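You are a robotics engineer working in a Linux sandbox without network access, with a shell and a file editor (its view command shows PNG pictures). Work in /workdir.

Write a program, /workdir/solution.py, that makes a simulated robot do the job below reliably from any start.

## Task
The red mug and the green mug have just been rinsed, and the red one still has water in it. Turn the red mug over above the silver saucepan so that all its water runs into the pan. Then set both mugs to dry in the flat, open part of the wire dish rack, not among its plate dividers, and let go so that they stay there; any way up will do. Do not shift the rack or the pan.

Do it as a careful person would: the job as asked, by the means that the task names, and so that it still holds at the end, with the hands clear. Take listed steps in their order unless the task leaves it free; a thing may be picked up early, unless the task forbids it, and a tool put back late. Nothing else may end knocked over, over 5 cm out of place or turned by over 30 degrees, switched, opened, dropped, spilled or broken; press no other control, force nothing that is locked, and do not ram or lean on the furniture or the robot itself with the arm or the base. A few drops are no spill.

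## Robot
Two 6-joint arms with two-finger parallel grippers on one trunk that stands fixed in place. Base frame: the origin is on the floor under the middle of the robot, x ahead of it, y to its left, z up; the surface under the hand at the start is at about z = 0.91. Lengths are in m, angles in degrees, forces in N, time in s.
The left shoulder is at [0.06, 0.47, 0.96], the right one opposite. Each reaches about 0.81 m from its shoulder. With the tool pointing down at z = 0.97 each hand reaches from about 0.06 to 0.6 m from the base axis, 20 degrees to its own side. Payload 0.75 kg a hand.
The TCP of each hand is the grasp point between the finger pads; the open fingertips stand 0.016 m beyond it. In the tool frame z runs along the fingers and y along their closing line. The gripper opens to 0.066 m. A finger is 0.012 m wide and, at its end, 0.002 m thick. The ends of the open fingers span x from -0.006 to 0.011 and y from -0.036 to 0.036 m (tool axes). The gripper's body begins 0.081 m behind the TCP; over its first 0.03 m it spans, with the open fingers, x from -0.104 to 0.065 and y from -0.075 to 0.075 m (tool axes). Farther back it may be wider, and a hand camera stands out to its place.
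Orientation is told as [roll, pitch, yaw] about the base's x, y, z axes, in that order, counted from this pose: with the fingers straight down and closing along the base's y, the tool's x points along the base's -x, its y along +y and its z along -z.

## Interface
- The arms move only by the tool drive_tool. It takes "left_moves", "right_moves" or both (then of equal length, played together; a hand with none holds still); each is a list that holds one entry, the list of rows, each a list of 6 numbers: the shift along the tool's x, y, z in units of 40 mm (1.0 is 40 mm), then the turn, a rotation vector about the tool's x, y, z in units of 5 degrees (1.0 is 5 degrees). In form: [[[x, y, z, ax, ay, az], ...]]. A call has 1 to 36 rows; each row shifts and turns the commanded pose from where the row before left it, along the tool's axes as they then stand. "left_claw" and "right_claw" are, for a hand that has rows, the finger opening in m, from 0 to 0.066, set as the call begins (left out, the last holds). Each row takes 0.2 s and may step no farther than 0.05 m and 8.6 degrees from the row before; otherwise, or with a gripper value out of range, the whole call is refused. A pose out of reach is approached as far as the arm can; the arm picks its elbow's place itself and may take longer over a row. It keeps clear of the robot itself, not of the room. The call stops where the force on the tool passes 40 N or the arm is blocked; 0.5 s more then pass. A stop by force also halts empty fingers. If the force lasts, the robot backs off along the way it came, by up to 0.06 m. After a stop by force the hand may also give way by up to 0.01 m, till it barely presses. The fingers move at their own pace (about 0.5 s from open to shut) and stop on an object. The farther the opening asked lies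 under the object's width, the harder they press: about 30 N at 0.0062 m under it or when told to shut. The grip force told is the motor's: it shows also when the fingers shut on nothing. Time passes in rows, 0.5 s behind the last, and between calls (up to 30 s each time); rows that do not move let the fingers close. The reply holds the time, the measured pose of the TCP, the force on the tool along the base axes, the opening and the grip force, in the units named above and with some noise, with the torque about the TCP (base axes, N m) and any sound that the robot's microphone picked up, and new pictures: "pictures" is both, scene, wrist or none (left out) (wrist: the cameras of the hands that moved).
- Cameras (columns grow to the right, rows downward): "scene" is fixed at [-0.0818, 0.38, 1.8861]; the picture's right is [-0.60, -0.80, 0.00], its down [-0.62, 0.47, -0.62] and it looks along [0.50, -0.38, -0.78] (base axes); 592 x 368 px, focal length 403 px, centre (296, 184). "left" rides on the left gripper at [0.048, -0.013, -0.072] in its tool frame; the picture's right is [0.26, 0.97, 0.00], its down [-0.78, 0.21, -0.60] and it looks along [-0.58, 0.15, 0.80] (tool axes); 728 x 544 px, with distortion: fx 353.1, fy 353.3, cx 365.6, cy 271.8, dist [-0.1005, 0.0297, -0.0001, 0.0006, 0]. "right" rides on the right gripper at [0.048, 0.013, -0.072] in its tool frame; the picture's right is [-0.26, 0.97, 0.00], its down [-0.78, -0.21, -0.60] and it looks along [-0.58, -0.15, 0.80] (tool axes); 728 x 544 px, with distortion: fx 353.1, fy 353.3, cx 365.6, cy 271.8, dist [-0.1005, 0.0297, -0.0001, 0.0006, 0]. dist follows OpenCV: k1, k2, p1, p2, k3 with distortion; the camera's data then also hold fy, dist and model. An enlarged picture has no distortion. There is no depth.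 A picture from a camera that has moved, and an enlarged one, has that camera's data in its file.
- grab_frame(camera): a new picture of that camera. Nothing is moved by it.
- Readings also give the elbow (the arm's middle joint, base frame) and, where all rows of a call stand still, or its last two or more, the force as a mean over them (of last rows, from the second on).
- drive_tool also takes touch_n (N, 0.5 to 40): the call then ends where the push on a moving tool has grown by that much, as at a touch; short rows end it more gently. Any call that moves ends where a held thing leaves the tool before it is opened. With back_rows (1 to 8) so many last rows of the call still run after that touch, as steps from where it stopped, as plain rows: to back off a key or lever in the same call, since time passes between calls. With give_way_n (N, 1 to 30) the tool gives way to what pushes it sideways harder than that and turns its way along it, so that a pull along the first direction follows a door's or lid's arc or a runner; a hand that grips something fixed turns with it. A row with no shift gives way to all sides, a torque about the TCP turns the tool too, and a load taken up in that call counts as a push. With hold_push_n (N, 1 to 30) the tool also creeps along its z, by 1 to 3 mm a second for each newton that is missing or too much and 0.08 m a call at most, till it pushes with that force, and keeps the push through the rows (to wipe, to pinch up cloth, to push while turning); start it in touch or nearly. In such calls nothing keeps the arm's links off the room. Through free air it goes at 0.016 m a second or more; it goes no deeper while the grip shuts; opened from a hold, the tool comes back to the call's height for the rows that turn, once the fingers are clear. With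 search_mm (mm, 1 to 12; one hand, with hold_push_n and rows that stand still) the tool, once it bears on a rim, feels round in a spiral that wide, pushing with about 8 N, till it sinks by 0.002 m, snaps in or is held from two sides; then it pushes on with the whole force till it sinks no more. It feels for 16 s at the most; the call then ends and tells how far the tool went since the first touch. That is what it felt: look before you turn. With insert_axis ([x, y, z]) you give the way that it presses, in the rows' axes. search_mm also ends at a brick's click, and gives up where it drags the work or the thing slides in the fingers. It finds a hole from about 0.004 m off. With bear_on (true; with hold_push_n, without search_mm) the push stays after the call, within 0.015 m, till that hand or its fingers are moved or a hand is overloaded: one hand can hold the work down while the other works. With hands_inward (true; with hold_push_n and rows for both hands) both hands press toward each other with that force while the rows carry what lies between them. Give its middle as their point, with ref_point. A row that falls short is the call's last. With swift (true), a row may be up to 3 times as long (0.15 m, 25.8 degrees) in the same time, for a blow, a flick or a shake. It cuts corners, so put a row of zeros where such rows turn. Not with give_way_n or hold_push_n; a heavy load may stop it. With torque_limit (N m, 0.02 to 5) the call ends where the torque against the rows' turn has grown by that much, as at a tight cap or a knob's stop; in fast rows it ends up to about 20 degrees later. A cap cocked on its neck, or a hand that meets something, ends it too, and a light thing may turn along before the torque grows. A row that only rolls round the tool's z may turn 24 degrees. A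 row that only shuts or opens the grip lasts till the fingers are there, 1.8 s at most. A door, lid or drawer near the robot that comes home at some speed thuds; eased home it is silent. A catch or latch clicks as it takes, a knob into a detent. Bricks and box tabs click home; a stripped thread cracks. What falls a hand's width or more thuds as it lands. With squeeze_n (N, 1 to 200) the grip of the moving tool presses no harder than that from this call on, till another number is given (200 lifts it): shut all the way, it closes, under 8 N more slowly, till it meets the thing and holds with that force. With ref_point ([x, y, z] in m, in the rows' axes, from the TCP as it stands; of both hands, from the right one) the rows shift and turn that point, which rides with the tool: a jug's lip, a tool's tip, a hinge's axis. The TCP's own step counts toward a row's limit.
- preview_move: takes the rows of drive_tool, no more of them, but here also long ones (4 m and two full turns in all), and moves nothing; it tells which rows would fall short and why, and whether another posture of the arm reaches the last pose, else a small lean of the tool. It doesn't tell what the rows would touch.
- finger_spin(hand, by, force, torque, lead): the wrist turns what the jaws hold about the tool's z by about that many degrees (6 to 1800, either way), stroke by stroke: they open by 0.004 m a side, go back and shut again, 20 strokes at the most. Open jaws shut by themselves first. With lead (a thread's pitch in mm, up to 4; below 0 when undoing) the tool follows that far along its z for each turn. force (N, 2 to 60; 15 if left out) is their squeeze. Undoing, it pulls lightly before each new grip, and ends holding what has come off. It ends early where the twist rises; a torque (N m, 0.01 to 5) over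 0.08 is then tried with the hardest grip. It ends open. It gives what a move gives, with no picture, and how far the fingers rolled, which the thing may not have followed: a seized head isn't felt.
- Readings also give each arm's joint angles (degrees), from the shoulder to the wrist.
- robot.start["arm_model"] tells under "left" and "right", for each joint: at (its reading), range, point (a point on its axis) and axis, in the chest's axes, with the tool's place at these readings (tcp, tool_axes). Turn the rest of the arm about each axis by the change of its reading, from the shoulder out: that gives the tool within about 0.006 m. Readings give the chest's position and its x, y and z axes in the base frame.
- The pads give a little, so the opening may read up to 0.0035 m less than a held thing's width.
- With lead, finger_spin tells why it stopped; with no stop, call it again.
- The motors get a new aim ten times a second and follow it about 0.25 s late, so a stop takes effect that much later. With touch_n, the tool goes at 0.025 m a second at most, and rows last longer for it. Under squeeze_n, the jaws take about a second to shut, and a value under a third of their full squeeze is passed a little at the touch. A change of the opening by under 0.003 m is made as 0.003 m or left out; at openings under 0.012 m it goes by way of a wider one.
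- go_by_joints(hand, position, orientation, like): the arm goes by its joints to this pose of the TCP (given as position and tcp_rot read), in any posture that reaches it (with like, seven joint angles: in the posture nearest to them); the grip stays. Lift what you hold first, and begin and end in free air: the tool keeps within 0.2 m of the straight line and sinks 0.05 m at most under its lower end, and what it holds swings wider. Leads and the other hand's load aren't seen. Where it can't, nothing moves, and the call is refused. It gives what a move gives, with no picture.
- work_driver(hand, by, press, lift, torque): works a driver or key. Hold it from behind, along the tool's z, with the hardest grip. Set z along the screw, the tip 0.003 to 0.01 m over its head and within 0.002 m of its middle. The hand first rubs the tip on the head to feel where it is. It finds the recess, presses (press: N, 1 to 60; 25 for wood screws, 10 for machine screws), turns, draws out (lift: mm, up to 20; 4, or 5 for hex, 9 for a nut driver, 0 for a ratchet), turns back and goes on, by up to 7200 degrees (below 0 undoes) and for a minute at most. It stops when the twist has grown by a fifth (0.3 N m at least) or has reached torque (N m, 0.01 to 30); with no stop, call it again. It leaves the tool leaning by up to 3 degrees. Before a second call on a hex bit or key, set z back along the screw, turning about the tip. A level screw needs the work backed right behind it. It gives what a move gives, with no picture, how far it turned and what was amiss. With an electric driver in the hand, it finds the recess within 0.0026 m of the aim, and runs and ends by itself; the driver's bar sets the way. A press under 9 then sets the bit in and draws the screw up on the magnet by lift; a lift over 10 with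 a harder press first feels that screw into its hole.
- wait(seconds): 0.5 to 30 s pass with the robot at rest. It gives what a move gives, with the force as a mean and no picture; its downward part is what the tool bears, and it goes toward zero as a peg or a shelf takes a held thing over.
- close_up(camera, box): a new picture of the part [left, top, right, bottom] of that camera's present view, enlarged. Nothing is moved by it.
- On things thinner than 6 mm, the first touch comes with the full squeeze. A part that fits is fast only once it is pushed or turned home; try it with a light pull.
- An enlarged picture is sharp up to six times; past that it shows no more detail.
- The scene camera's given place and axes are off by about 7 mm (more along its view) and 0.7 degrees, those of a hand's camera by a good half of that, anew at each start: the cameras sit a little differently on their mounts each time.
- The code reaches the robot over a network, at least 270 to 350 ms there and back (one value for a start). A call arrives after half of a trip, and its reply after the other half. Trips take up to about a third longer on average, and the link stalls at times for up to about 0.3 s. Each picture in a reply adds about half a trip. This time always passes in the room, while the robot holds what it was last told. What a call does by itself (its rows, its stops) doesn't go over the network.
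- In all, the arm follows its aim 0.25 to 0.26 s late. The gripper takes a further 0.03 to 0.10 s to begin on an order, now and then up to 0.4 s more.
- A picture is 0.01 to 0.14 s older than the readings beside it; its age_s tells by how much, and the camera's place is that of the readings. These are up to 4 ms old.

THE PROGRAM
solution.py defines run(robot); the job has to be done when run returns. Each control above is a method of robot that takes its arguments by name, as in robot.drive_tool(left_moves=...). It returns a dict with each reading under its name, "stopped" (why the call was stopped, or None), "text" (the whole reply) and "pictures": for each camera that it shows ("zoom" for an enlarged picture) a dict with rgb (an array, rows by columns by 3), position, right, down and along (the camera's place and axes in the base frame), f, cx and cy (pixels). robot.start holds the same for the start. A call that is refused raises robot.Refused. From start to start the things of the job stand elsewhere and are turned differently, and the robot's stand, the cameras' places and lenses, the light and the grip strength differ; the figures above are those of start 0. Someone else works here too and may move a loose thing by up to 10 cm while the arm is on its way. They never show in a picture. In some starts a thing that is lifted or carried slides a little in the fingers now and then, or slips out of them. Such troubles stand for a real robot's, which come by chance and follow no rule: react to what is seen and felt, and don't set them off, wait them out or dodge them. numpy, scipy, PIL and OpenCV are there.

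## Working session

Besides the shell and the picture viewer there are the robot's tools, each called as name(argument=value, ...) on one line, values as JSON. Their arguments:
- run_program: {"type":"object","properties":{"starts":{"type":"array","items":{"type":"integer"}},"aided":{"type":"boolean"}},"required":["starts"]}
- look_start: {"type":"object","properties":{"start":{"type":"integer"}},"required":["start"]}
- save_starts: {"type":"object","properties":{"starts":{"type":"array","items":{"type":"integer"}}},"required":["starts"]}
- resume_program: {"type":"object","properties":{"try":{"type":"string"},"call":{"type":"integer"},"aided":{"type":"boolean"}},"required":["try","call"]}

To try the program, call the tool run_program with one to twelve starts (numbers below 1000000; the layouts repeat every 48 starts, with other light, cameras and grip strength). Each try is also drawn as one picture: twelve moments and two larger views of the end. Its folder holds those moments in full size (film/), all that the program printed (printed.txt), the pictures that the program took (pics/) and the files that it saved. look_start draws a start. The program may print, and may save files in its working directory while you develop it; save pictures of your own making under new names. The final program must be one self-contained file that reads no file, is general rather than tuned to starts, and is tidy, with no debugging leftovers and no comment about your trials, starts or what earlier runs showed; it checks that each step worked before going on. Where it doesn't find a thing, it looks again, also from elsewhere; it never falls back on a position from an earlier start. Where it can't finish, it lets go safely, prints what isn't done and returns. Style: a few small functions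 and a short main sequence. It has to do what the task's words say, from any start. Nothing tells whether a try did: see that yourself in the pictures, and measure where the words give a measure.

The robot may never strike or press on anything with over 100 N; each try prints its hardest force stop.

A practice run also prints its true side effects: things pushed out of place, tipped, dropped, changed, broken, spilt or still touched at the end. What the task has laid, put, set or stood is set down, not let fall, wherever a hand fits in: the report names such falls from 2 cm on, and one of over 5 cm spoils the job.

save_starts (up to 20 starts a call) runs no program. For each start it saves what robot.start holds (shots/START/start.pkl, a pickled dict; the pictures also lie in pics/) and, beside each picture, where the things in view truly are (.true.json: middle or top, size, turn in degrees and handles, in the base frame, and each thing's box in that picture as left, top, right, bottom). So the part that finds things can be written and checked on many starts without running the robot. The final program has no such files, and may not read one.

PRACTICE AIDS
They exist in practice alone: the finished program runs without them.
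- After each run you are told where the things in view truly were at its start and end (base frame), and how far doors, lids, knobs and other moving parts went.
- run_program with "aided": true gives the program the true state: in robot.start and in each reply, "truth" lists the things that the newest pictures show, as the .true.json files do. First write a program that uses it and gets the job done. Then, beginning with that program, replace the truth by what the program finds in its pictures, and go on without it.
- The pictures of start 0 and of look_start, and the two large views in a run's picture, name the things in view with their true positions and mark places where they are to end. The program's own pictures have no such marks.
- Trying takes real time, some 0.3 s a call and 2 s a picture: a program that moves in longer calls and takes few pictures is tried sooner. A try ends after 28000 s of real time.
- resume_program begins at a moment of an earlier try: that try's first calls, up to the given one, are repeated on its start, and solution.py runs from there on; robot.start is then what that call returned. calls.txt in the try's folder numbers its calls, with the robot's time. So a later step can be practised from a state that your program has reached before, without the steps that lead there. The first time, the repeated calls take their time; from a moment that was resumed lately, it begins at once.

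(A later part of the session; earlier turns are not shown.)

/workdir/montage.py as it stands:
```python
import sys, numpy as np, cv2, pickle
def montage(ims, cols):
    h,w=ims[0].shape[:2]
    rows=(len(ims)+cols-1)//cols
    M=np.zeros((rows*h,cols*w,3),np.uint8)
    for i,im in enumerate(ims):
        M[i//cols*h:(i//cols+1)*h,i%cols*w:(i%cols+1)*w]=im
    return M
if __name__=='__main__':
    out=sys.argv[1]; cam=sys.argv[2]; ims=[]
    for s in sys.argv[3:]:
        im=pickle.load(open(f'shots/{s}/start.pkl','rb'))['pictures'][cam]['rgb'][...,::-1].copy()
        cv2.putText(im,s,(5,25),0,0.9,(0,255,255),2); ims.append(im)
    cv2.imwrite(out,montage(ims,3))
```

```bash
cd /workdir; cat src/e_kitchen.py src/f_job.py; cat dev/tail.py dev/x_drop.py
```

```text
# ---------------------------------------------------------------- keeping track of things

Finder = namedtuple("Finder", "search locate size height")
FINDERS = {RACK: Finder(search_rack, locate_rack, 0.26, 0.05), PAN: Finder(search_pan, locate_pan, 0.26, PAN_H),
           RED: Finder(partial(search_mug, name=RED), partial(locate_mug, name=RED), 0.15, MUG_H),
           GREEN: Finder(partial(search_mug, name=GREEN), partial(locate_mug, name=GREEN), 0.15, MUG_H)}
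OPEN, RELEASED = 0.042, 0.03


class Kitchen:
    """The arms, where things stand now and stood at first as the scene camera sees it, and where each mug goes next."""

    def __init__(self, robot):
        self.robot, self.places, self.first = robot, {}, {}
        self.bound_for = {RED: PAN, GREEN: RACK}
        self.arms = [Arm(robot, "left"), Arm(robot, "right")]
        self.camera = View(robot.start["pictures"]["scene"])

    def park(self, but=None):
        for arm in self.arms:
            if arm is not but:
                arm.park()

    def close_up(self, name, near):
        size, half = self.camera.rgb.shape[1::-1], FINDERS[name].size * self.camera.scale(near)
        middle = np.clip(self.camera.project(near[:3, 3] + [0, 0, 0.06]), 0, size)
        box = np.clip([middle - half, middle + half], 0, size).astype(int).ravel().tolist()
        return View(self.robot.close_up(camera="scene", box=box)["pictures"]["zoom"])

    def hand_view(self, arm, near, distance, aside=0):
        self.park(but=arm)
        arm.swing(plan_look(arm, near, distance, aside), claw=OPEN)
        return arm.look()

    def views(self, name):
        """Views that may show the thing, each with where and how widely to search it; the likeliest first."""
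        self.park()
        if name in self.places:
            yield self.close_up(name, self.places[name]), self.places[name], 0.11
        overview = View(self.robot.grab_frame(camera="scene")["pictures"]["scene"])
        for guess in peaks(*FINDERS[name].search(overview, upright(0.55, 0), 0.42), 4, 0.1):
            yield self.close_up(name, guess), guess, 0.07
        for arm in self.arms:
            for x, y in ((0.38, 0.15), (0.65, 0.15), (0.5, 0.38)):
                near = upright(x, np.copysign(y, arm.shoulder[1]))
                yield self.hand_view(arm, near, 0.36), near, 0.2

    def in_rack(self, pose, middle, half_x, half_y):
        return (np.abs((inv(self.places[RACK]) @ pose)[:2, 3] - [0, middle]) < [half_x, half_y]).all()

    def locate(self, name, view, near, span):
        """The thing's pose, standing on the counter or the rack's floor; None if this view doesn't show it."""
        pose = FINDERS[name].locate(view, near, span)
        if pose is None:
            return None
        raised = name in (RED, GREEN) and self.in_rack(onto_plane(view, pose, MUG_H, COUNTER), 0, 0.2, 0.15)
        return onto_plane(view, pose, FINDERS[name].height, COUNTER + RACK_FLOOR * raised)

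    def find(self, name):
        for view in self.views(name):
            pose = self.locate(name, *view)
            if pose is not None:
                self.places[name] = pose
                self.first.setdefault(name, pose)
                return pose
        raise Setback(f"the {name} is not to be seen")

    def glance(self, name):
        """Whether the scene camera, with the arms where they are, sees that a thing has been moved."""
        seen = self.locate(name, self.close_up(name, self.places[name]), self.places[name], 0.11)
        moved = seen is not None and apart(seen, self.places[name]) > 0.015
        if moved:
            self.places[name] = seen
        return moved

    def inspect(self, arm, name):
        """Look at a mug from close by, where its handle shows best."""
        place = self.places[name]
        seen = self.locate(name, self.hand_view(arm, place, 0.27), place, 0.12)
        if seen is None:
            raise Setback(f"the {name} is not where it was")
        self.places[name] = seen if apart(seen, place) > 0.04 else turned_like(place, seen)

    def align(self, arm):
        """Tie an arm's readings to the scene camera's by a look at the rack."""
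        rack = self.places[RACK]
        for aside in (0, 25, -25):
            seen = track_rack(self.hand_view(arm, rack @ shift(0, RACK_FLAT / 2), 0.36, aside), rack)
            if seen is not None:
                return arm.correct((rack @ inv(seen) @ arm.tool - arm.tool)[:3, 3])
        raise Setback(f"the {arm.side} hand's camera doesn't see the rack")

    def holder(self, name):
        return next((arm for arm in self.arms if arm.load == name), None)

    def racked(self, mug):
        return self.in_rack(mug @ shift(z=MUG_H / 2), RACK_FLAT, 0.18, 0.055)

    def next_use(self, arm, name):
        field = distance_field(self.places, name)
        if self.bound_for[name] == PAN:
            return Pouring(arm, field, self.places[PAN])
        flat = self.places[RACK] @ shift(0, RACK_FLAT, RACK_FLOOR)
        return Putting(arm, field, flat, [(-0.15, 0.15), (-0.03, 0.03)], upright(flat[0, 3], arm.shoulder[1]))

    def passing(self, arm, name):
        """Standing a mug for another grasp, on the strip of counter where the mugs stood at first."""
        x, y = np.array([self.first[thing][:2, 3] for thing in (RED, GREEN, PAN)]).T
        near, far = x[:2].min(), x[:2].max() + 0.02
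        wish = upright(far, np.clip(self.places[self.bound_for[name]][1, 3], -0.05, 0.05))
        return Putting(arm, distance_field(self.places, name), upright(0, 0), [(near, far), (y.min(), y.max())], wish)


# ---------------------------------------------------------------- handling the mugs

def confirm(name, expected, seen, within):
    """The pose at which a mug was seen, if that is about where it was expected."""
    if seen is None or apart(seen @ shift(z=MUG_H), expected @ shift(z=MUG_H)) > within:
        raise Setback(f"the {name} has been moved")
    return turned_like(seen, expected)


def reach_into(arm, name, mug, grasp):
    """Bring the open fingers astride the rim, steering by the hand's camera. Returns the mug's pose."""
    arm.swing(way_in(mug, grasp)[0], claw=OPEN)
    arm.settle(0.005)
    mug = confirm(name, mug, locate_mug(arm.look(), mug, 0.04, name), 0.025)
    for stage in (1, 2):
        arm.follow([way_in(mug, grasp)[stage]], metres=0.015)
        arm.settle(0.004)
        mug = confirm(name, mug, fit_mug(arm.look(), name, [mug], [0.008, 0.008, 0.008, 2, 2, 0.01], 0.12), 0.012)
    arm.follow([mug @ grasp], metres=0.008)
    arm.settle(0.002)
    return mug


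def measure_grasp(arm):
    """Look how the mug sits in the fingers, which keep to one spot of its rim. Returns how far it has slid."""
    starts = arm.tool @ turn("y", [0, -12, 12, -24, 24]) @ inv(arm.grasp)
    mug = fit_mug(arm.look(), arm.load, starts, [0.006, 0.006, 0.006, 6, 6, 0.01], 0.12)
    if mug is None:
        return 0.0
    grasp = inv(mug) @ arm.tool
    spots = [np.degrees(np.arctan2(pose[1, 3], pose[0, 3])) for pose in (arm.grasp, grasp)]
    arm.grasp = turn("z", spots[0] - spots[1]) @ grasp
    return norm(apply(mug, MUG_BALLS[:, :3]) - apply(starts[0], MUG_BALLS[:, :3]), axis=1).max()


def pick_up(arm, name, mug, grasp, back, pitch):
    mug = reach_into(arm, name, mug, grasp)
    arm.load, arm.grasp = name, grasp
    arm.follow([arm.goal] * 5, claw=0.0)
    arm.follow(way_up(arm, mug, back, 0, pitch)[1:] @ grasp, metres=0.008)
    measure_grasp(arm)


def fetch(kitchen, name):
    """Pick a mug up with a grasp that serves its next use or, failing that, with one to pass it on. Returns the arm."""
    arms = sorted(kitchen.arms, key=lambda arm: norm(arm.shoulder - kitchen.places[kitchen.bound_for[name]][:3, 3]))
    kitchen.inspect(arms[0], name)
    for use in (kitchen.next_use, kitchen.passing):
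        for arm in arms:
            plan = plan_grasp(kitchen.places[name], use(arm, name))
            if plan is not None:
                kitchen.park(but=arm)
                pick_up(arm, name, kitchen.places[name], *plan)
                return arm
    raise Setback(f"no hand can take the {name}")


def bring(kitchen, arm, use, needed=-0.3):
    """Carry the held mug to where its use begins; plan anew if it slid or a thing was moved meanwhile.

    Returns the mug's path from there, or None if there is none with the `needed` margin.
    """
    for _ in range(3):
        path = plan_path(use(arm, arm.load), needed)
        if path is None:
            break
        arm.swing(path[0] @ arm.grasp)
        arm.settle(0.005)
        moved = [kitchen.glance(name) for name in FINDERS if name != arm.load]
        if measure_grasp(arm) < 0.012 and not any(moved):
            break
    return path


def pour(arm, path):
    tools = path @ arm.grasp
    try:
        for part in np.array_split(tools[1:], 5):
            arm.follow(part, degrees=2.5)
            arm.trim()
        arm.robot.wait(seconds=2)
        measure_grasp(arm)
        if tilt(arm.tool @ inv(arm.grasp)) < 115:
            raise Setback("the mug has not turned over")
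    finally:
        way_back = arm.onward(tools[::-1])
        for first in range(0, len(way_back), 5):
            arm.follow(way_back[first:first + 5])
            arm.trim()


def lower(arm, spot):
    """Let the tool down toward `spot` in small steps, till it stays behind because the mug is borne."""
    for height in np.arange(0.015, -0.06, -0.006):
        before = arm.tool[2, 3]
        arm.follow([shift(z=height) @ spot], metres=0.004)
        if before - arm.tool[2, 3] > 0.003:
            arm.trim()
        elif arm.tool[2, 3] > arm.aim[2, 3] + 0.003:
            break
    if abs(arm.tool[2, 3] - spot[2, 3]) > 0.018:
        raise Setback("the mug is not borne where it should be")


def put_down(arm, path):
    tools, sag = path @ arm.grasp, arm.bias
    try:
        arm.follow(tools[1:-1], metres=0.015)
        arm.settle(0.004)
        lower(arm, tools[-1])
        arm.load, arm.bias = None, np.zeros(6)
        arm.follow([arm.tool] * 4, claw=RELEASED)
    finally:
        arm.bias = sag
        arm.follow(arm.onward(tools[::-1]), metres=0.02)


def set_down(kitchen, arm, path=None):
    """Stand the held mug at the end of the path, or else on the counter, and see that it stands."""
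    name = arm.load
    path = bring(kitchen, arm, kitchen.passing) if path is None else path
    if path is None:
        raise Setback(f"the {name} can't be set down")
    put_down(arm, path)
    kitchen.places[name] = path[-1]
    kitchen.find(name)


# ---------------------------------------------------------------- the job

def survey(kitchen):
    """find the rack, the saucepan and the mugs"""
    for name in FINDERS:
        kitchen.find(name)
    for arm in kitchen.arms:
        kitchen.align(arm)


def empty_red_mug(kitchen):
    """pour the red mug's water into the saucepan"""
    if not kitchen.holder(RED) and fallen(kitchen.find(RED)):
        print("Not done: the red mug has fallen over, and what it held is spilt")
    else:
        arm = kitchen.holder(RED) or fetch(kitchen, RED)
        path = bring(kitchen, arm, kitchen.next_use)
        if path is None:
            set_down(kitchen, arm)
            raise Setback("pouring needs another grasp")
        pour(arm, path)
    kitchen.bound_for[RED] = RACK


def rack_mugs(kitchen):
    """stand both mugs in the flat part of the rack"""
    for name in [arm.load for arm in kitchen.arms if arm.load] + [GREEN, RED]:
        if arm := kitchen.holder(name):
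            set_down(kitchen, arm, bring(kitchen, arm, kitchen.next_use, needed=0.5))
        elif not kitchen.racked(kitchen.find(name)):
            arm = fetch(kitchen, name)
            set_down(kitchen, arm, bring(kitchen, arm, kitchen.next_use))
    kitchen.find(RACK)
    if not all(kitchen.racked(kitchen.find(name)) for name in (RED, GREEN)):
        raise Setback("a mug is not yet in the flat part of the rack")


def clear_hands(kitchen):
    """put everything down and take the hands away"""
    for arm in kitchen.arms:
        if arm.load:
            set_down(kitchen, arm)
    kitchen.park()


def persist(step, kitchen):
    for _ in range(7):
        try:
            step(kitchen)
            return True
        except (Setback, kitchen.robot.Refused) as setback:
            print("Setback:", setback)
    return False


def run(robot):
    kitchen, steps = Kitchen(robot), [survey, empty_red_mug, rack_mugs]
    while steps and persist(steps[0], kitchen):
        steps.pop(0)
    if not persist(clear_hands, kitchen):
        steps.append(clear_hands)
    for step in steps:
        print("Not done:", step.__doc__)


import pickle,builtins,time,traceback
_out=open('out.txt','w')
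LOG=[]
def now(): return next((r['t'] for n,k,r in LOG[::-1] if 't' in r),0)
def print(*a,**k): builtins.print(f'[{len(LOG)-1} {now():.0f}]',*a,file=_out,flush=True,**k)
np.set_printoptions(suppress=True,linewidth=200,precision=3)
def d6(A,B):
    s=untwist(inv(A)@B); return np.r_[s[:3]*1000,np.degrees(s[3:])].round(1)
def pz(T): return None if T is None else f'({T[0,3]:.3f} {T[1,3]:.3f} {T[2,3]:.3f} h{heading(T):.0f} t{tilt(T):.0f})'
def TRUTH(name,T):
    tr=next((r['truth'] for n,k,r in LOG[::-1] if r.get('truth')),None)
    if not tr or T is None: return ''
    if name==RACK: c=[upright(*o['top'][:2],o['yaw'])@shift(0,0.083) for o in tr if o['name']=='dish rack' and 'top' in o]; return 'T'+pz(c[0]) if c else ''
    if name==PAN: c=[upright(*o['centre'][:2],o['yaw'])@shift(-0.0825) for o in tr if o['name']=='saucepan']; return 'T'+pz(c[0]) if c else ''
    c=sorted([o for o in tr if o['name']=='mug'],key=lambda o:norm(np.array(o['centre'])-apply(T,[0.019,0,0.047])[0]))
    if not c: return ''
    o=c[0]
    if o['tilt']>45: return f"T{o['centre']} yaw{o['yaw']} tilt{o['tilt']} mine {apply(T,[0.019,0,0.0475])[0]} axis {heading(T@turn('y',-90)):.0f}"
    return 'T'+pz(upright(*o['centre'][:2],o['yaw'],o['centre'][2]-0.0475)@shift(-0.019))+f" tilt{o['tilt']}"
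class Proxy:
    def __init__(s,r): s.r=r; s.start=r.start; s.Refused=r.Refused; LOG.append(('start',{},r.start))
    def __getattr__(s,n):
        def call(**k):
            r=getattr(s.r,n)(**k); LOG.append((n,k,r))
            if 'sound' in r['text'] or 'heard' in r['text']: print('SOUND',[l for l in r['text'].split('\n') if 'sound' in l or 'heard' in l])
            if r.get('stopped') or 'out of reach' in r['text']: print('STOP',r.get('stopped'),[l[:150] for l in r['text'].split('\n') if 'reach' in l])
            return r
        return call
def trace(owner,name,after=None,before=None):
    f=globals()[name] if owner is None else getattr(owner,name)
    def g(*a,**k):
        if before: before(*a,**k)
        r=f(*a,**k)
        if after: after(r,*a,**k)
        return r
    if owner is None: globals()[name]=g
    else: setattr(owner,name,g)
N={}
def _fo(r,*a):
    if r[1]>=N.get('m',(0,0))[0]: N['m']=r[1:]
def note():
    s=' '.join(f'{k}={v}' for k,v in N.items()); N.clear(); return s
trace(None,'fit_outline',_fo)
trace(None,'fit_rack',lambda r,*a:N.update(rack=round(float(r[0]),2)))
trace(None,'search_pan',lambda r,*a:N.update(pan=round(float(r[1].max()),2),at=r[0][r[1].argmax()][:2,3]))
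trace(Kitchen,'locate',lambda r,s,name,v,near,span:print('locate',name,span,pz(r),TRUTH(name,r if r is not None else near),note()))
trace(Arm,'correct',lambda r,s,e:print('align',s.side,(e*1000).round(),note()))
trace(None,'confirm',None,lambda name,e,s,w:print('  confirm',None if s is None else ((s@shift(z=MUG_H)-e@shift(z=MUG_H))[:3,3]*1000).round(1),pz(s),note()))
def tip(g):
    g=turn('z',-heading(g@DOWN))@g; p=apply(g,[0.0025,0,0.016])[0]; return f'tip(lean {np.degrees(np.arctan2(g[0,2],-g[2,2])):.0f} t {p[0]*1000:.1f} r {p[1]*1000:.1f} z {p[2]*1000:.1f})'
def _mg0(arm): N['old']=arm.grasp
def _mg(r,arm):
    old=N.pop('old'); m=arm.tool@inv(arm.grasp); print('  grasp slid %.1f'%(r*1000),tip(old),tip(arm.grasp),'w',arm.width,pz(m),TRUTH(arm.load,m),note())
trace(None,'measure_grasp',_mg,_mg0)
_optimise=optimise
def optimise(rate,bounds,count,needed=0.0):
    best=_optimise(rate,bounds,count,-99); margins,cost=rate(*best[:,None,None]); least=np.array([m.min() for m in margins])
    if len(bounds)>3: print('plan',least.round(1),best.round(2),'%.2f'%cost[0,0])
    return best if least.min()>needed else None
trace(None,'lower',lambda r,arm,spot:print('  lowered',((arm.tool-spot)[:3,3]*1000).round(1),((arm.tool-arm.aim)[:3,3]*1000).round(1),arm.reply[arm.side+'_wrist_force'],pz(arm.tool@inv(arm.grasp))))
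for _n in ('pick_up','pour','put_down'): trace(None,_n,None,lambda arm,*a,_n=_n:print('==',_n,arm.side))
_run=run
def run(robot):
    t=time.process_time()
    try: globals().get('experiment',_run)(Proxy(robot))
    except Exception: print(traceback.format_exc()); raise
    finally: print('END cpu %.0f'%(time.process_time()-t)); pickle.dump(LOG,open('log.pkl','wb'))

_pick=pick_up; DROPPED=set()
def pick_up(arm,name,mug,grasp,back,pitch):
    if name in DROPPED: return _pick(arm,name,mug,grasp,back,pitch)
    mug=reach_into(arm,name,mug,grasp); DROPPED.add(name)
    arm.load,arm.grasp=name,grasp
    arm.follow([arm.goal]*5,claw=0.0)
    n=4+int(abs(mug[1,3])*1e5)%4
    arm.follow(way_up(arm,mug,back,0,pitch)[1:n]@grasp,metres=0.008)
    print('== LET SLIP',name,n,pz(arm.tool@inv(grasp)),'fingers',(mug@grasp-mug)[:2,3]/.036)
    arm.follow([arm.goal]*4,claw=0.009)
    arm.follow([arm.goal]*4,claw=0.0)
def experiment(robot):
    kitchen=Kitchen(robot); kitchen.bound_for[RED]=RACK
    for step in (survey,rack_mugs,clear_hands): print(step.__name__,persist(step,kitchen))
```

```bash
cd /workdir; cat src/*.py dev/tail.py > solution.py; ls runs | sed 's/_start.*//' | sort | uniq -c | tr '\n' ' '; echo; grep -l "not in the fingers\|left the tool" runs/*/out.txt runs/*/printed.txt 2>/dev/null | tr '\n' ' '; echo; for f in $(grep -l "not in the fingers\|left the tool" runs/01[0-8]*/out.txt); do echo "## $f"; grep -n "==\|not in the fingers\|left the tool\|SOUND" $f | cut -c1-170 | head -14; done
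```

```text
      1 004       1 005      12 006       1 007       1 008      12 009       1 010       1 011       5 012       1 013       1 014       4 017      12 018       8 019 
runs/010_start14/out.txt runs/012_start26/out.txt runs/018_start10/out.txt runs/018_start14/out.txt runs/019_start0/out.txt runs/019_start16/out.txt runs/019_start2/out.txt runs/019_start21/out.txt runs/019_start23/out.txt runs/019_start26/out.txt runs/019_start29/out.txt runs/019_start7/out.txt runs/009_start14/printed.txt 
## runs/010_start14/out.txt
41:STOP left stopped in row 1 (left hand): the held thing left the tool; the commanded pose is now the measured one []
## runs/012_start26/out.txt
15:STOP right stopped in row 6 (right hand): the held thing left the tool; the commanded pose is now the measured one []
21:STOP right stopped in row 6 (right hand): the held thing left the tool; the commanded pose is now the measured one []
27:STOP right stopped in row 6 (right hand): the held thing left the tool; the commanded pose is now the measured one []
## runs/018_start10/out.txt
10:[24 91] == pick_up right
20:[47 130] == pour right
28:[63 179] == put_down right
34:[82 228] == pick_up left
44:[103 264] == put_down left
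50:[119 310] == pick_up left
56:[135 346] STOP stopped in row 13 (left hand): the held thing left the tool; the commanded pose is now the measured one []
57:[135 346] Setback: the mug is not in the fingers
## runs/018_start14/out.txt
10:[24 87] == pick_up right
20:[42 119] == pour right
33:[62 176] == put_down right
39:[77 219] == pick_up left
51:[98 257] == put_down left
57:[117 303] == pick_up left
61:[129 327] SOUND ['heard: thud, thud, thud']
62:[129 327] STOP stopped in row 19 (left hand): the held thing left the tool; the commanded pose is now the measured one []
63:[129 327] Setback: the mug is not in the fingers
```

```bash
cd /workdir; cat dev/t_fallplan.py dev/t_lying.py dev/lib.py dev/l_calls.py; ls runs/019_start2 runs/018_start10
```

```text
exec(open('/workdir/dev/lib.py').read())
np.set_printoptions(precision=2)
class R: pass
_optimise=optimise
def optimise(rate,bounds,count,needed=0.0):
    global LEAST,BEST
    best=_optimise(rate,bounds,count,-99); margins,cost=rate(*best[:,None,None]); LEAST=np.array([m.min() for m in margins]); BEST=best
    return best if LEAST.min()>needed else None
for s in map(int,sys.argv[1:]):
    rng=np.random.default_rng(s)
    r=R(); r.start=pickle.load(open(f'shots/{s}/start.pkl','rb')); K=Kitchen(r); L,Rt=K.arms
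    K.places=start_truth(s); K.first=dict(K.places); K.bound_for[RED]=RACK
    K.places[GREEN]=K.places[RACK]@shift(0.12*np.sign(K.places[RACK][1,0]),RACK_FLAT,RACK_FLOOR)
    for yaw in range(0,360,45):
        x=max(K.first[RED][0,3],K.first[GREEN][0,3])+0.01; y=rng.uniform(0,0.3); roll=rng.choice([-68,68])
        K.places[RED]=upright(x,y,yaw,COUNTER+MUG_R)@turn('y',90)@turn('z',roll)@shift(z=-MUG_H/2); o=[]
        for use,arm in [(u,a) for u in (K.next_use,K.passing) for a in K.arms]:
            p=plan_grasp(K.places[RED],use(arm,RED)); o.append(f'{arm.side[0]}-{use.__name__[:4]} {LEAST.min():.1f}({LEAST.argmin()})')
            if p is not None: o.append(f'OK lean {BEST[2]:.0f} tool tilt {180-tilt(K.places[RED]@p[0]):.0f}'); break
        print(s,f'{x:.2f} {y:.2f}',yaw,roll,*o,flush=True)
exec(open('/workdir/dev/lib.py').read())
_fo=fit_outline; M=[]
def fit_outline(*a):
    r=_fo(*a); M.append(r[1]); return r
_ah=aim_handle; H=[]
def aim_handle(*a):
    r=_ah(*a); H.append(round(r[1],2)); return r
ims=[]
for run in sys.argv[1:]:
    L=pickle.load(open(f'runs/{run}/log.pkl','rb')); n=0; seen=set()
    for i,(nm,k,r) in enumerate(L):
        ly=[o for o in r.get('truth') or [] if o['name']=='mug' and o['tilt']>60 and o['centre'][2]<0.99]
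        if ly and r.get('pictures'):
            for c,p in r['pictures'].items():
                v=View(p); P=np.array(ly[0]['centre']); u=v.project(P); h=0.11*v.focal[0]/norm(P-v.eye)
                key=(c,tuple((v.eye*20).round()),tuple((P*50).round()))
                if not v.shows(P) or key in seen: continue
                seen.add(key)
                name=max((RED,GREEN),key=lambda nm:v.sample(blur(glaze(v,nm),0.02*v.focal[0]/norm(P-v.eye)),P[None])[0])
                M.clear(); H.clear(); t=time.time(); T=locate_mug(v,upright(P[0]+0.04,P[1]-0.03),0.11,name); t=time.time()-t
                im=canvas(v)
                if T is not None: 
                    draw_mug(im,v,T); T=onto_plane(v,T,MUG_H,COUNTER); e=((apply(T,[0.019,0,0.0475])[0]-P)*1000).round(),round(wrap(heading(T)-ly[0]['yaw']))
                else: e=None
                print(run,i,c,name,M,H,e,'%.1fs'%t)
                A=np.array([[120/h,0,120-120/h*u[0]],[0,120/h,120-120/h*u[1]]])
                im=cv2.warpAffine(im,A,(240,240),flags=cv2.INTER_AREA); cv2.putText(im,f'{run[4:]} {i} {c}',(3,15),0,0.45,(0,255,255),1); ims.append(im)
while len(ims)%6: ims.append(ims[0]*0)
cv2.imwrite('v/lying.png',np.vstack([np.hstack(ims[i:i+6]) for i in range(0,len(ims),6)]))
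import glob,sys,pickle,json,time
sys.path.insert(0,'/workdir')
from montage import montage
for _f in sorted(glob.glob('/workdir/src/*.py')): exec(compile(open(_f).read(),_f,'exec'))
np.set_printoptions(suppress=True,linewidth=200,precision=3)
def load(path):
    d=json.load(open(path.replace('.png','.json')))
    d={k:(np.array(v,float) if isinstance(v,list) else v) for k,v in d.items()}
    d['rgb']=cv2.imread(path)[...,::-1].copy(); return d
def canvas(v,k=1): return cv2.resize(v.rgb[...,::-1].astype(np.uint8),None,fx=k,fy=k,interpolation=cv2.INTER_CUBIC)
def dots(im,v,P,col=(0,255,255),k=1,r=1):
    for u in (v.project(P)+0.5)*k-0.5:
        if (np.abs(u)<5000).all(): cv2.circle(im,tuple((u*16).astype(int)),int(16*r),col,-1,cv2.LINE_AA,4)
def draw_mug(im,v,T,k=1,col=(0,255,255)):
    dots(im,v,apply(T,mug_outline(apply(inv(T),v.eye)[0])[0]),col,k,0.7); dots(im,v,apply(T,HANDLE),(255,255,0),k,1.5)
def true_things(T):
    out={}
    mugs=sorted([o for o in T if o['name']=='mug' and o['centre'][1]>-0.4],key=lambda o:o['centre'][1])
    for c,o in zip((RED,GREEN),mugs): out[c]=upright(*o['centre'][:2],o['yaw'])@shift(-0.019)
    for o in T:
        if o['name']=='saucepan': out[PAN]=upright(*o['centre'][:2],o['yaw'])@shift(-0.0825)
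        if o['name']=='dish rack' and 'top' in o: out[RACK]=upright(*o['top'][:2],o['yaw'])@shift(0,0.083)
    return out
def start_truth(s):
    T=[]
    for k in (s,s%48,s%48+48):
        try: T=json.load(open(f'/workdir/shots/{k}/pics/000_scene.true.json'))['things']
        except FileNotFoundError: continue
        t=true_things(T)
        if len(t)==4: return t
    return t
def diff(A,B): return np.round(np.r_[(A[:3,3]-B[:3,3])*1000,wrap(heading(A)-heading(B))]).astype(int)
exec(open('/workdir/dev/lib.py').read())
L=pickle.load(open(sys.argv[1]+'/log.pkl','rb'))
for i,(n,k,r) in enumerate(L):
    kk={a:(len(b[0]) if a.endswith('moves') else b) for a,b in k.items()}
    print(i,n,kk,r.get('t'),list(r.get('pictures',{})),r.get('stopped'))
runs/018_start10:
calls.txt
film
film.png
log.pkl
out.txt
pics
printed.txt
solution.py

runs/019_start2:
calls.txt
film
film.png
log.pkl
out.txt
pics
printed.txt
solution.py
```

run_program(starts=[1039,1054,1018,1022,1009,1011,1013,1020,1027,1033,1041,1048], aided=true)

```text
start 1039: the program ran to its end; ended at 415 s after 177 calls; force stops 0; side effects: none; picture: runs/020_start1039/film.png
truly, at the start (base frame, m): mug middle [0.305, 0.125, 0.957], turned -122.0 degrees; saucepan middle [0.449, -0.163, 0.977], turned 163.0 degrees; dish rack top [0.537, 0.2, 0.934], turned -90.0 degrees; mug middle [0.37, 0.29, 0.957], turned -134.0 degrees; mug middle [0.56, -0.51, 0.957], turned -120.0 degrees; tumbler middle [0.55, -0.375, 0.956], turned -90.0 degrees; mug middle [0.38, -0.768, 0.957], turned -90.0 degrees; teapot lid middle [0.6, -0.724, 1.039], turned -90.0 degrees; teapot middle [0.6, -0.72, 0.969], turned -90.0 degrees
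truly, at the end (base frame, m): mug middle [0.544, 0.162, 0.981], turned -118.0 degrees; saucepan middle [0.449, -0.163, 0.977], turned 163.0 degrees; dish rack top [0.537, 0.2, 0.934], turned -90.0 degrees; mug middle [0.557, 0.299, 0.981], turned -63.0 degrees; mug middle [0.38, -0.768, 0.957], turned -90.0 degrees
truly, parts that move: kettle switch turns from 0 (shut) to 14 (open) degrees: 0 at the start, 0 to 0 on the way, 0 at the end; kettle lid turns from 0 (shut) to 82 (open) degrees: -0 at the start, -0 to -0 on the way, -0 at the end

start 1054: the program ran to its end; ended at 687 s after 377 calls; force stops 0; side effects: red mug is still touched; picture: runs/020_start1054/film.png
truly, at the start (base frame, m): mug middle [0.421, -0.084, 0.957], turned -158.0 degrees; saucepan middle [0.632, -0.255, 0.977], turned 177.0 degrees; dish rack top [0.637, 0.1, 0.934], turned -90.0 degrees; mug middle [0.375, 0.266, 0.957], turned 91.0 degrees; tumbler middle [0.65, -0.475, 0.956], turned -90.0 degrees; mug middle [0.66, -0.61, 0.957], turned -120.0 degrees
truly, at the end (base frame, m): mug middle [0.434, 0.033, 1.145], turned 137.0 degrees; saucepan middle [0.632, -0.255, 0.977], turned 177.0 degrees; dish rack top [0.637, 0.1, 0.934], turned -90.0 degrees; mug middle [0.375, 0.266, 0.957], turned 91.0 degrees; dish rack middle [0.72, 0.1, 0.973], turned -90.0 degrees

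start 1018: the program ran to its end; ended at 661 s after 364 calls; force stops 0; side effects: red mug is still touched; picture: runs/020_start1018/film.png
truly, at the start (base frame, m): mug middle [0.531, 0.031, 0.957], turned 12.0 degrees; saucepan middle [0.762, -0.174, 0.977], turned -9.0 degrees; dish rack top [0.737, 0.2, 0.934], turned -90.0 degrees; mug middle [0.564, 0.176, 0.957], turned 4.0 degrees; mug middle [0.58, -0.768, 0.957], turned -90.0 degrees
truly, at the end (base frame, m): mug middle [0.593, 0.046, 1.174], turned -38.0 degrees; saucepan middle [0.762, -0.174, 0.977], turned -9.0 degrees; dish rack top [0.737, 0.2, 0.934], turned -90.0 degrees; mug middle [0.564, 0.176, 0.957], turned 4.0 degrees; dish rack middle [0.82, 0.2, 0.973], turned -90.0 degrees
truly, parts that move: dishwasher program dial turns from 0 (shut) to 240 (open) degrees: 0 at the start, 0 to 0 on the way, 0 at the end; crockery cupboard drawer slides from 0 (shut) to 487 (open) mm: 0 at the start, 0 to 0 on the way, 0 at the end

start 1022: the program ran to its end; ended at 398 s after 163 calls; force stops 0; side effects: none; picture: runs/020_start1022/film.png
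truly, at the start (base frame, m): mug middle [0.381, -0.042, 0.957], turned -36.0 degrees; saucepan middle [0.462, -0.236, 0.977], turned 173.0 degrees; dish rack top [0.755, 0.188, 0.934], turned 85.0 degrees; mug middle [0.346, 0.198, 0.957], turned -17.0 degrees; tumbler middle [0.6, -0.475, 0.956], turned -90.0 degrees; mug middle [0.61, -0.61, 0.957], turned -120.0 degrees
truly, at the end (base frame, m): mug middle [0.743, 0.179, 0.981], turned -43.0 degrees; saucepan middle [0.462, -0.236, 0.977], turned 173.0 degrees; dish rack top [0.755, 0.188, 0.934], turned 85.0 degrees; mug middle [0.755, 0.313, 0.981], turned 65.0 degrees; mug middle [0.43, -0.868, 0.957], turned -90.0 degrees
truly, parts that move: soap dispenser pump slides from 0 (shut) to 13 (open) mm: -0 at the start, -0 to -0 on the way, -0 at the end

start 1009: the program ran to its end; ended at 286 s after 114 calls; force stops 0; side effects: none; picture: runs/020_start1009/film.png
truly, at the start (base frame, m): mug middle [0.338, -0.032, 0.957], turned -171.0 degrees; saucepan middle [0.508, -0.257, 0.977], turned -178.0 degrees; dish rack top [0.557, 0.083, 0.934], turned -91.0 degrees; mug middle [0.369, 0.147, 0.957], turned 128.0 degrees; tumbler middle [0.6, -0.475, 0.956], turned -90.0 degrees; mug middle [0.61, -0.61, 0.957], turned -120.0 degrees
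truly, at the end (base frame, m): mug middle [0.573, -0.066, 0.981], turned -170.0 degrees; saucepan middle [0.508, -0.257, 0.977], turned -178.0 degrees; dish rack top [0.557, 0.083, 0.934], turned -91.0 degrees; mug middle [0.566, 0.179, 0.981], turned -127.0 degrees; mug middle [0.43, -0.868, 0.957], turned -90.0 degrees
truly, parts that move: crockery cupboard drawer slides from 0 (shut) to 487 (open) mm: 0 at the start, 0 to 0 on the way, 0 at the end

start 1011: the program ran to its end; ended at 301 s after 115 calls; force stops 0; side effects: none; picture: runs/020_start1011/film.png
truly, at the start (base frame, m): mug middle [0.323, -0.019, 0.957], turned 17.0 degrees; saucepan middle [0.458, -0.267, 0.977], turned -178.0 degrees; dish rack top [0.533, 0.056, 0.934], turned -84.0 degrees; mug middle [0.348, 0.27, 0.957], turned -173.0 degrees; tumbler middle [0.55, -0.425, 0.956], turned -90.0 degrees; mug middle [0.56, -0.56, 0.957], turned -120.0 degrees; mug middle [0.38, -0.818, 0.957], turned -90.0 degrees; teapot lid middle [0.6, -0.774, 1.039], turned -90.0 degrees
truly, at the end (base frame, m): mug middle [0.555, -0.052, 0.981], turned -10.0 degrees; saucepan middle [0.458, -0.267, 0.977], turned -178.0 degrees; dish rack top [0.533, 0.056, 0.934], turned -84.0 degrees; mug middle [0.531, 0.146, 0.981], turned -78.0 degrees; mug middle [0.38, -0.818, 0.957], turned -90.0 degrees

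start 1013: the program ran to its end; ended at 383 s after 157 calls; force stops 0; side effects: none; picture: runs/020_start1013/film.png
truly, at the start (base frame, m): mug middle [0.322, -0.036, 0.957], turned 44.0 degrees; saucepan middle [0.656, -0.142, 0.977], turned 8.0 degrees; dish rack top [0.537, 0.2, 0.934], turned -90.0 degrees; mug middle [0.366, 0.124, 0.957], turned -173.0 degrees; mug middle [0.56, -0.51, 0.957], turned -120.0 degrees; tumbler middle [0.55, -0.375, 0.956], turned -90.0 degrees; mug middle [0.38, -0.768, 0.957], turned -90.0 degrees; teapot lid middle [0.6, -0.724, 1.039], turned -90.0 degrees; teapot middle [0.6, -0.72, 0.969], turned -90.0 degrees
truly, at the end (base frame, m): mug middle [0.551, 0.248, 0.981], turned 39.0 degrees; saucepan middle [0.656, -0.142, 0.977], turned 8.0 degrees; dish rack top [0.537, 0.2, 0.934], turned -90.0 degrees; mug middle [0.553, 0.36, 0.981], turned 152.0 degrees; mug middle [0.38, -0.768, 0.957], turned -90.0 degrees

start 1020: the program ran to its end; ended at 289 s after 119 calls; force stops 0; side effects: none; picture: runs/020_start1020/film.png
truly, at the start (base frame, m): mug middle [0.361, -0.196, 0.957], turned -177.0 degrees; saucepan middle [0.652, -0.3, 0.977], turned 0.0 degrees; dish rack top [0.587, 0.05, 0.934], turned -90.0 degrees; mug middle [0.402, 0.173, 0.957], turned -1.0 degrees; tumbler middle [0.6, -0.525, 0.956], turned -90.0 degrees; mug middle [0.61, -0.66, 0.957], turned -120.0 degrees
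truly, at the end (base frame, m): mug middle [0.595, -0.057, 0.981], turned 117.0 degrees; saucepan middle [0.652, -0.3, 0.977], turned 0.0 degrees; dish rack top [0.587, 0.05, 0.934], turned -90.0 degrees; mug middle [0.612, 0.177, 0.981], turned -58.0 degrees; mug middle [0.43, -0.918, 0.957], turned -90.0 degrees

start 1027: the program ran to its end; ended at 278 s after 111 calls; force stops 0; side effects: none; picture: runs/020_start1027/film.png
truly, at the start (base frame, m): mug middle [0.347, -0.014, 0.957], turned -102.0 degrees; saucepan middle [0.608, -0.302, 0.977], turned 6.0 degrees; dish rack top [0.537, 0.1, 0.934], turned -90.0 degrees; mug middle [0.357, 0.246, 0.957], turned 43.0 degrees; tumbler middle [0.55, -0.475, 0.956], turned -90.0 degrees; mug middle [0.56, -0.61, 0.957], turned -120.0 degrees; mug middle [0.38, -0.868, 0.957], turned -90.0 degrees
truly, at the end (base frame, m): mug middle [0.538, -0.03, 0.981], turned -138.0 degrees; saucepan middle [0.608, -0.302, 0.977], turned 6.0 degrees; dish rack top [0.537, 0.1, 0.934], turned -90.0 degrees; mug middle [0.549, 0.223, 0.981], turned -55.0 degrees; mug middle [0.38, -0.868, 0.957], turned -90.0 degrees
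truly, parts that move: crockery cupboard drawer slides from 0 (shut) to 487 (open) mm: 0 at the start, 0 to 0 on the way, 0 at the end

start 1033: the program ran to its end; ended at 364 s after 149 calls; force stops 0; side effects: none; picture: runs/020_start1033/film.png
truly, at the start (base frame, m): mug middle [0.344, 0.0, 0.957], turned -151.0 degrees; saucepan middle [0.43, -0.178, 0.977], turned 175.0 degrees; dish rack top [0.586, 0.198, 0.934], turned -94.0 degrees; mug middle [0.352, 0.251, 0.957], turned 110.0 degrees; tumbler middle [0.6, -0.425, 0.956], turned -90.0 degrees; mug middle [0.61, -0.56, 0.957], turned -120.0 degrees; mug middle [0.43, -0.818, 0.957], turned -90.0 degrees
truly, at the end (base frame, m): mug middle [0.585, 0.153, 0.981], turned -115.0 degrees; saucepan middle [0.43, -0.178, 0.977], turned 175.0 degrees; mug middle [0.598, 0.3, 0.981], turned -125.0 degrees; mug middle [0.43, -0.818, 0.957], turned -90.0 degrees
truly, parts that move: soap dispenser pump slides from 0 (shut) to 13 (open) mm: -0 at the start, -0 to -0 on the way, -0 at the end

start 1041: the program ran to its end; ended at 520 s after 160 calls; force stops 0; side effects: red mug was dropped, not set down; mug was let fall 5 cm into its place; picture: runs/020_start1041/film.png
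truly, at the start (base frame, m): mug middle [0.3, -0.044, 0.957], turned -12.0 degrees; saucepan middle [0.602, -0.15, 0.977], turned 0.0 degrees; dish rack top [0.537, 0.2, 0.934], turned -90.0 degrees; mug middle [0.294, 0.292, 0.957], turned 179.0 degrees; mug middle [0.56, -0.51, 0.957], turned -120.0 degrees; tumbler middle [0.55, -0.375, 0.956], turned -90.0 degrees; mug middle [0.38, -0.768, 0.957], turned -90.0 degrees; teapot lid middle [0.6, -0.724, 1.039], turned -90.0 degrees; teapot middle [0.6, -0.72, 0.969], turned -90.0 degrees
truly, at the end (base frame, m): mug middle [0.404, 0.164, 0.941], turned -65.0 degrees; saucepan middle [0.602, -0.15, 0.977], turned 0.0 degrees; dish rack top [0.537, 0.2, 0.934], turned -90.0 degrees; mug middle [0.555, 0.306, 0.981], turned -67.0 degrees; mug middle [0.38, -0.768, 0.957], turned -90.0 degrees
truly, parts that move: kettle switch turns from 0 (shut) to 14 (open) degrees: 0 at the start, 0 to 0 on the way, 0 at the end; kettle lid turns from 0 (shut) to 82 (open) degrees: -0 at the start, -0 to -0 on the way, -0 at the end

start 1048: the program ran to its end; ended at 441 s after 183 calls; force stops 0; side effects: none; picture: runs/020_start1048/film.png
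truly, at the start (base frame, m): mug middle [0.331, -0.078, 0.957], turned -47.0 degrees; saucepan middle [0.514, -0.298, 0.977], turned -11.0 degrees; dish rack top [0.552, 0.064, 0.934], turned -87.0 degrees; mug middle [0.312, 0.133, 0.957], turned -143.0 degrees; tumbler middle [0.55, -0.475, 0.956], turned -90.0 degrees; mug middle [0.56, -0.61, 0.957], turned -120.0 degrees; mug middle [0.38, -0.868, 0.957], turned -90.0 degrees
truly, at the end (base frame, m): mug middle [0.546, 0.022, 0.981], turned -112.0 degrees; saucepan middle [0.514, -0.298, 0.977], turned -11.0 degrees; mug middle [0.555, 0.149, 0.981], turned -41.0 degrees; mug middle [0.38, -0.868, 0.957], turned -90.0 degrees
```

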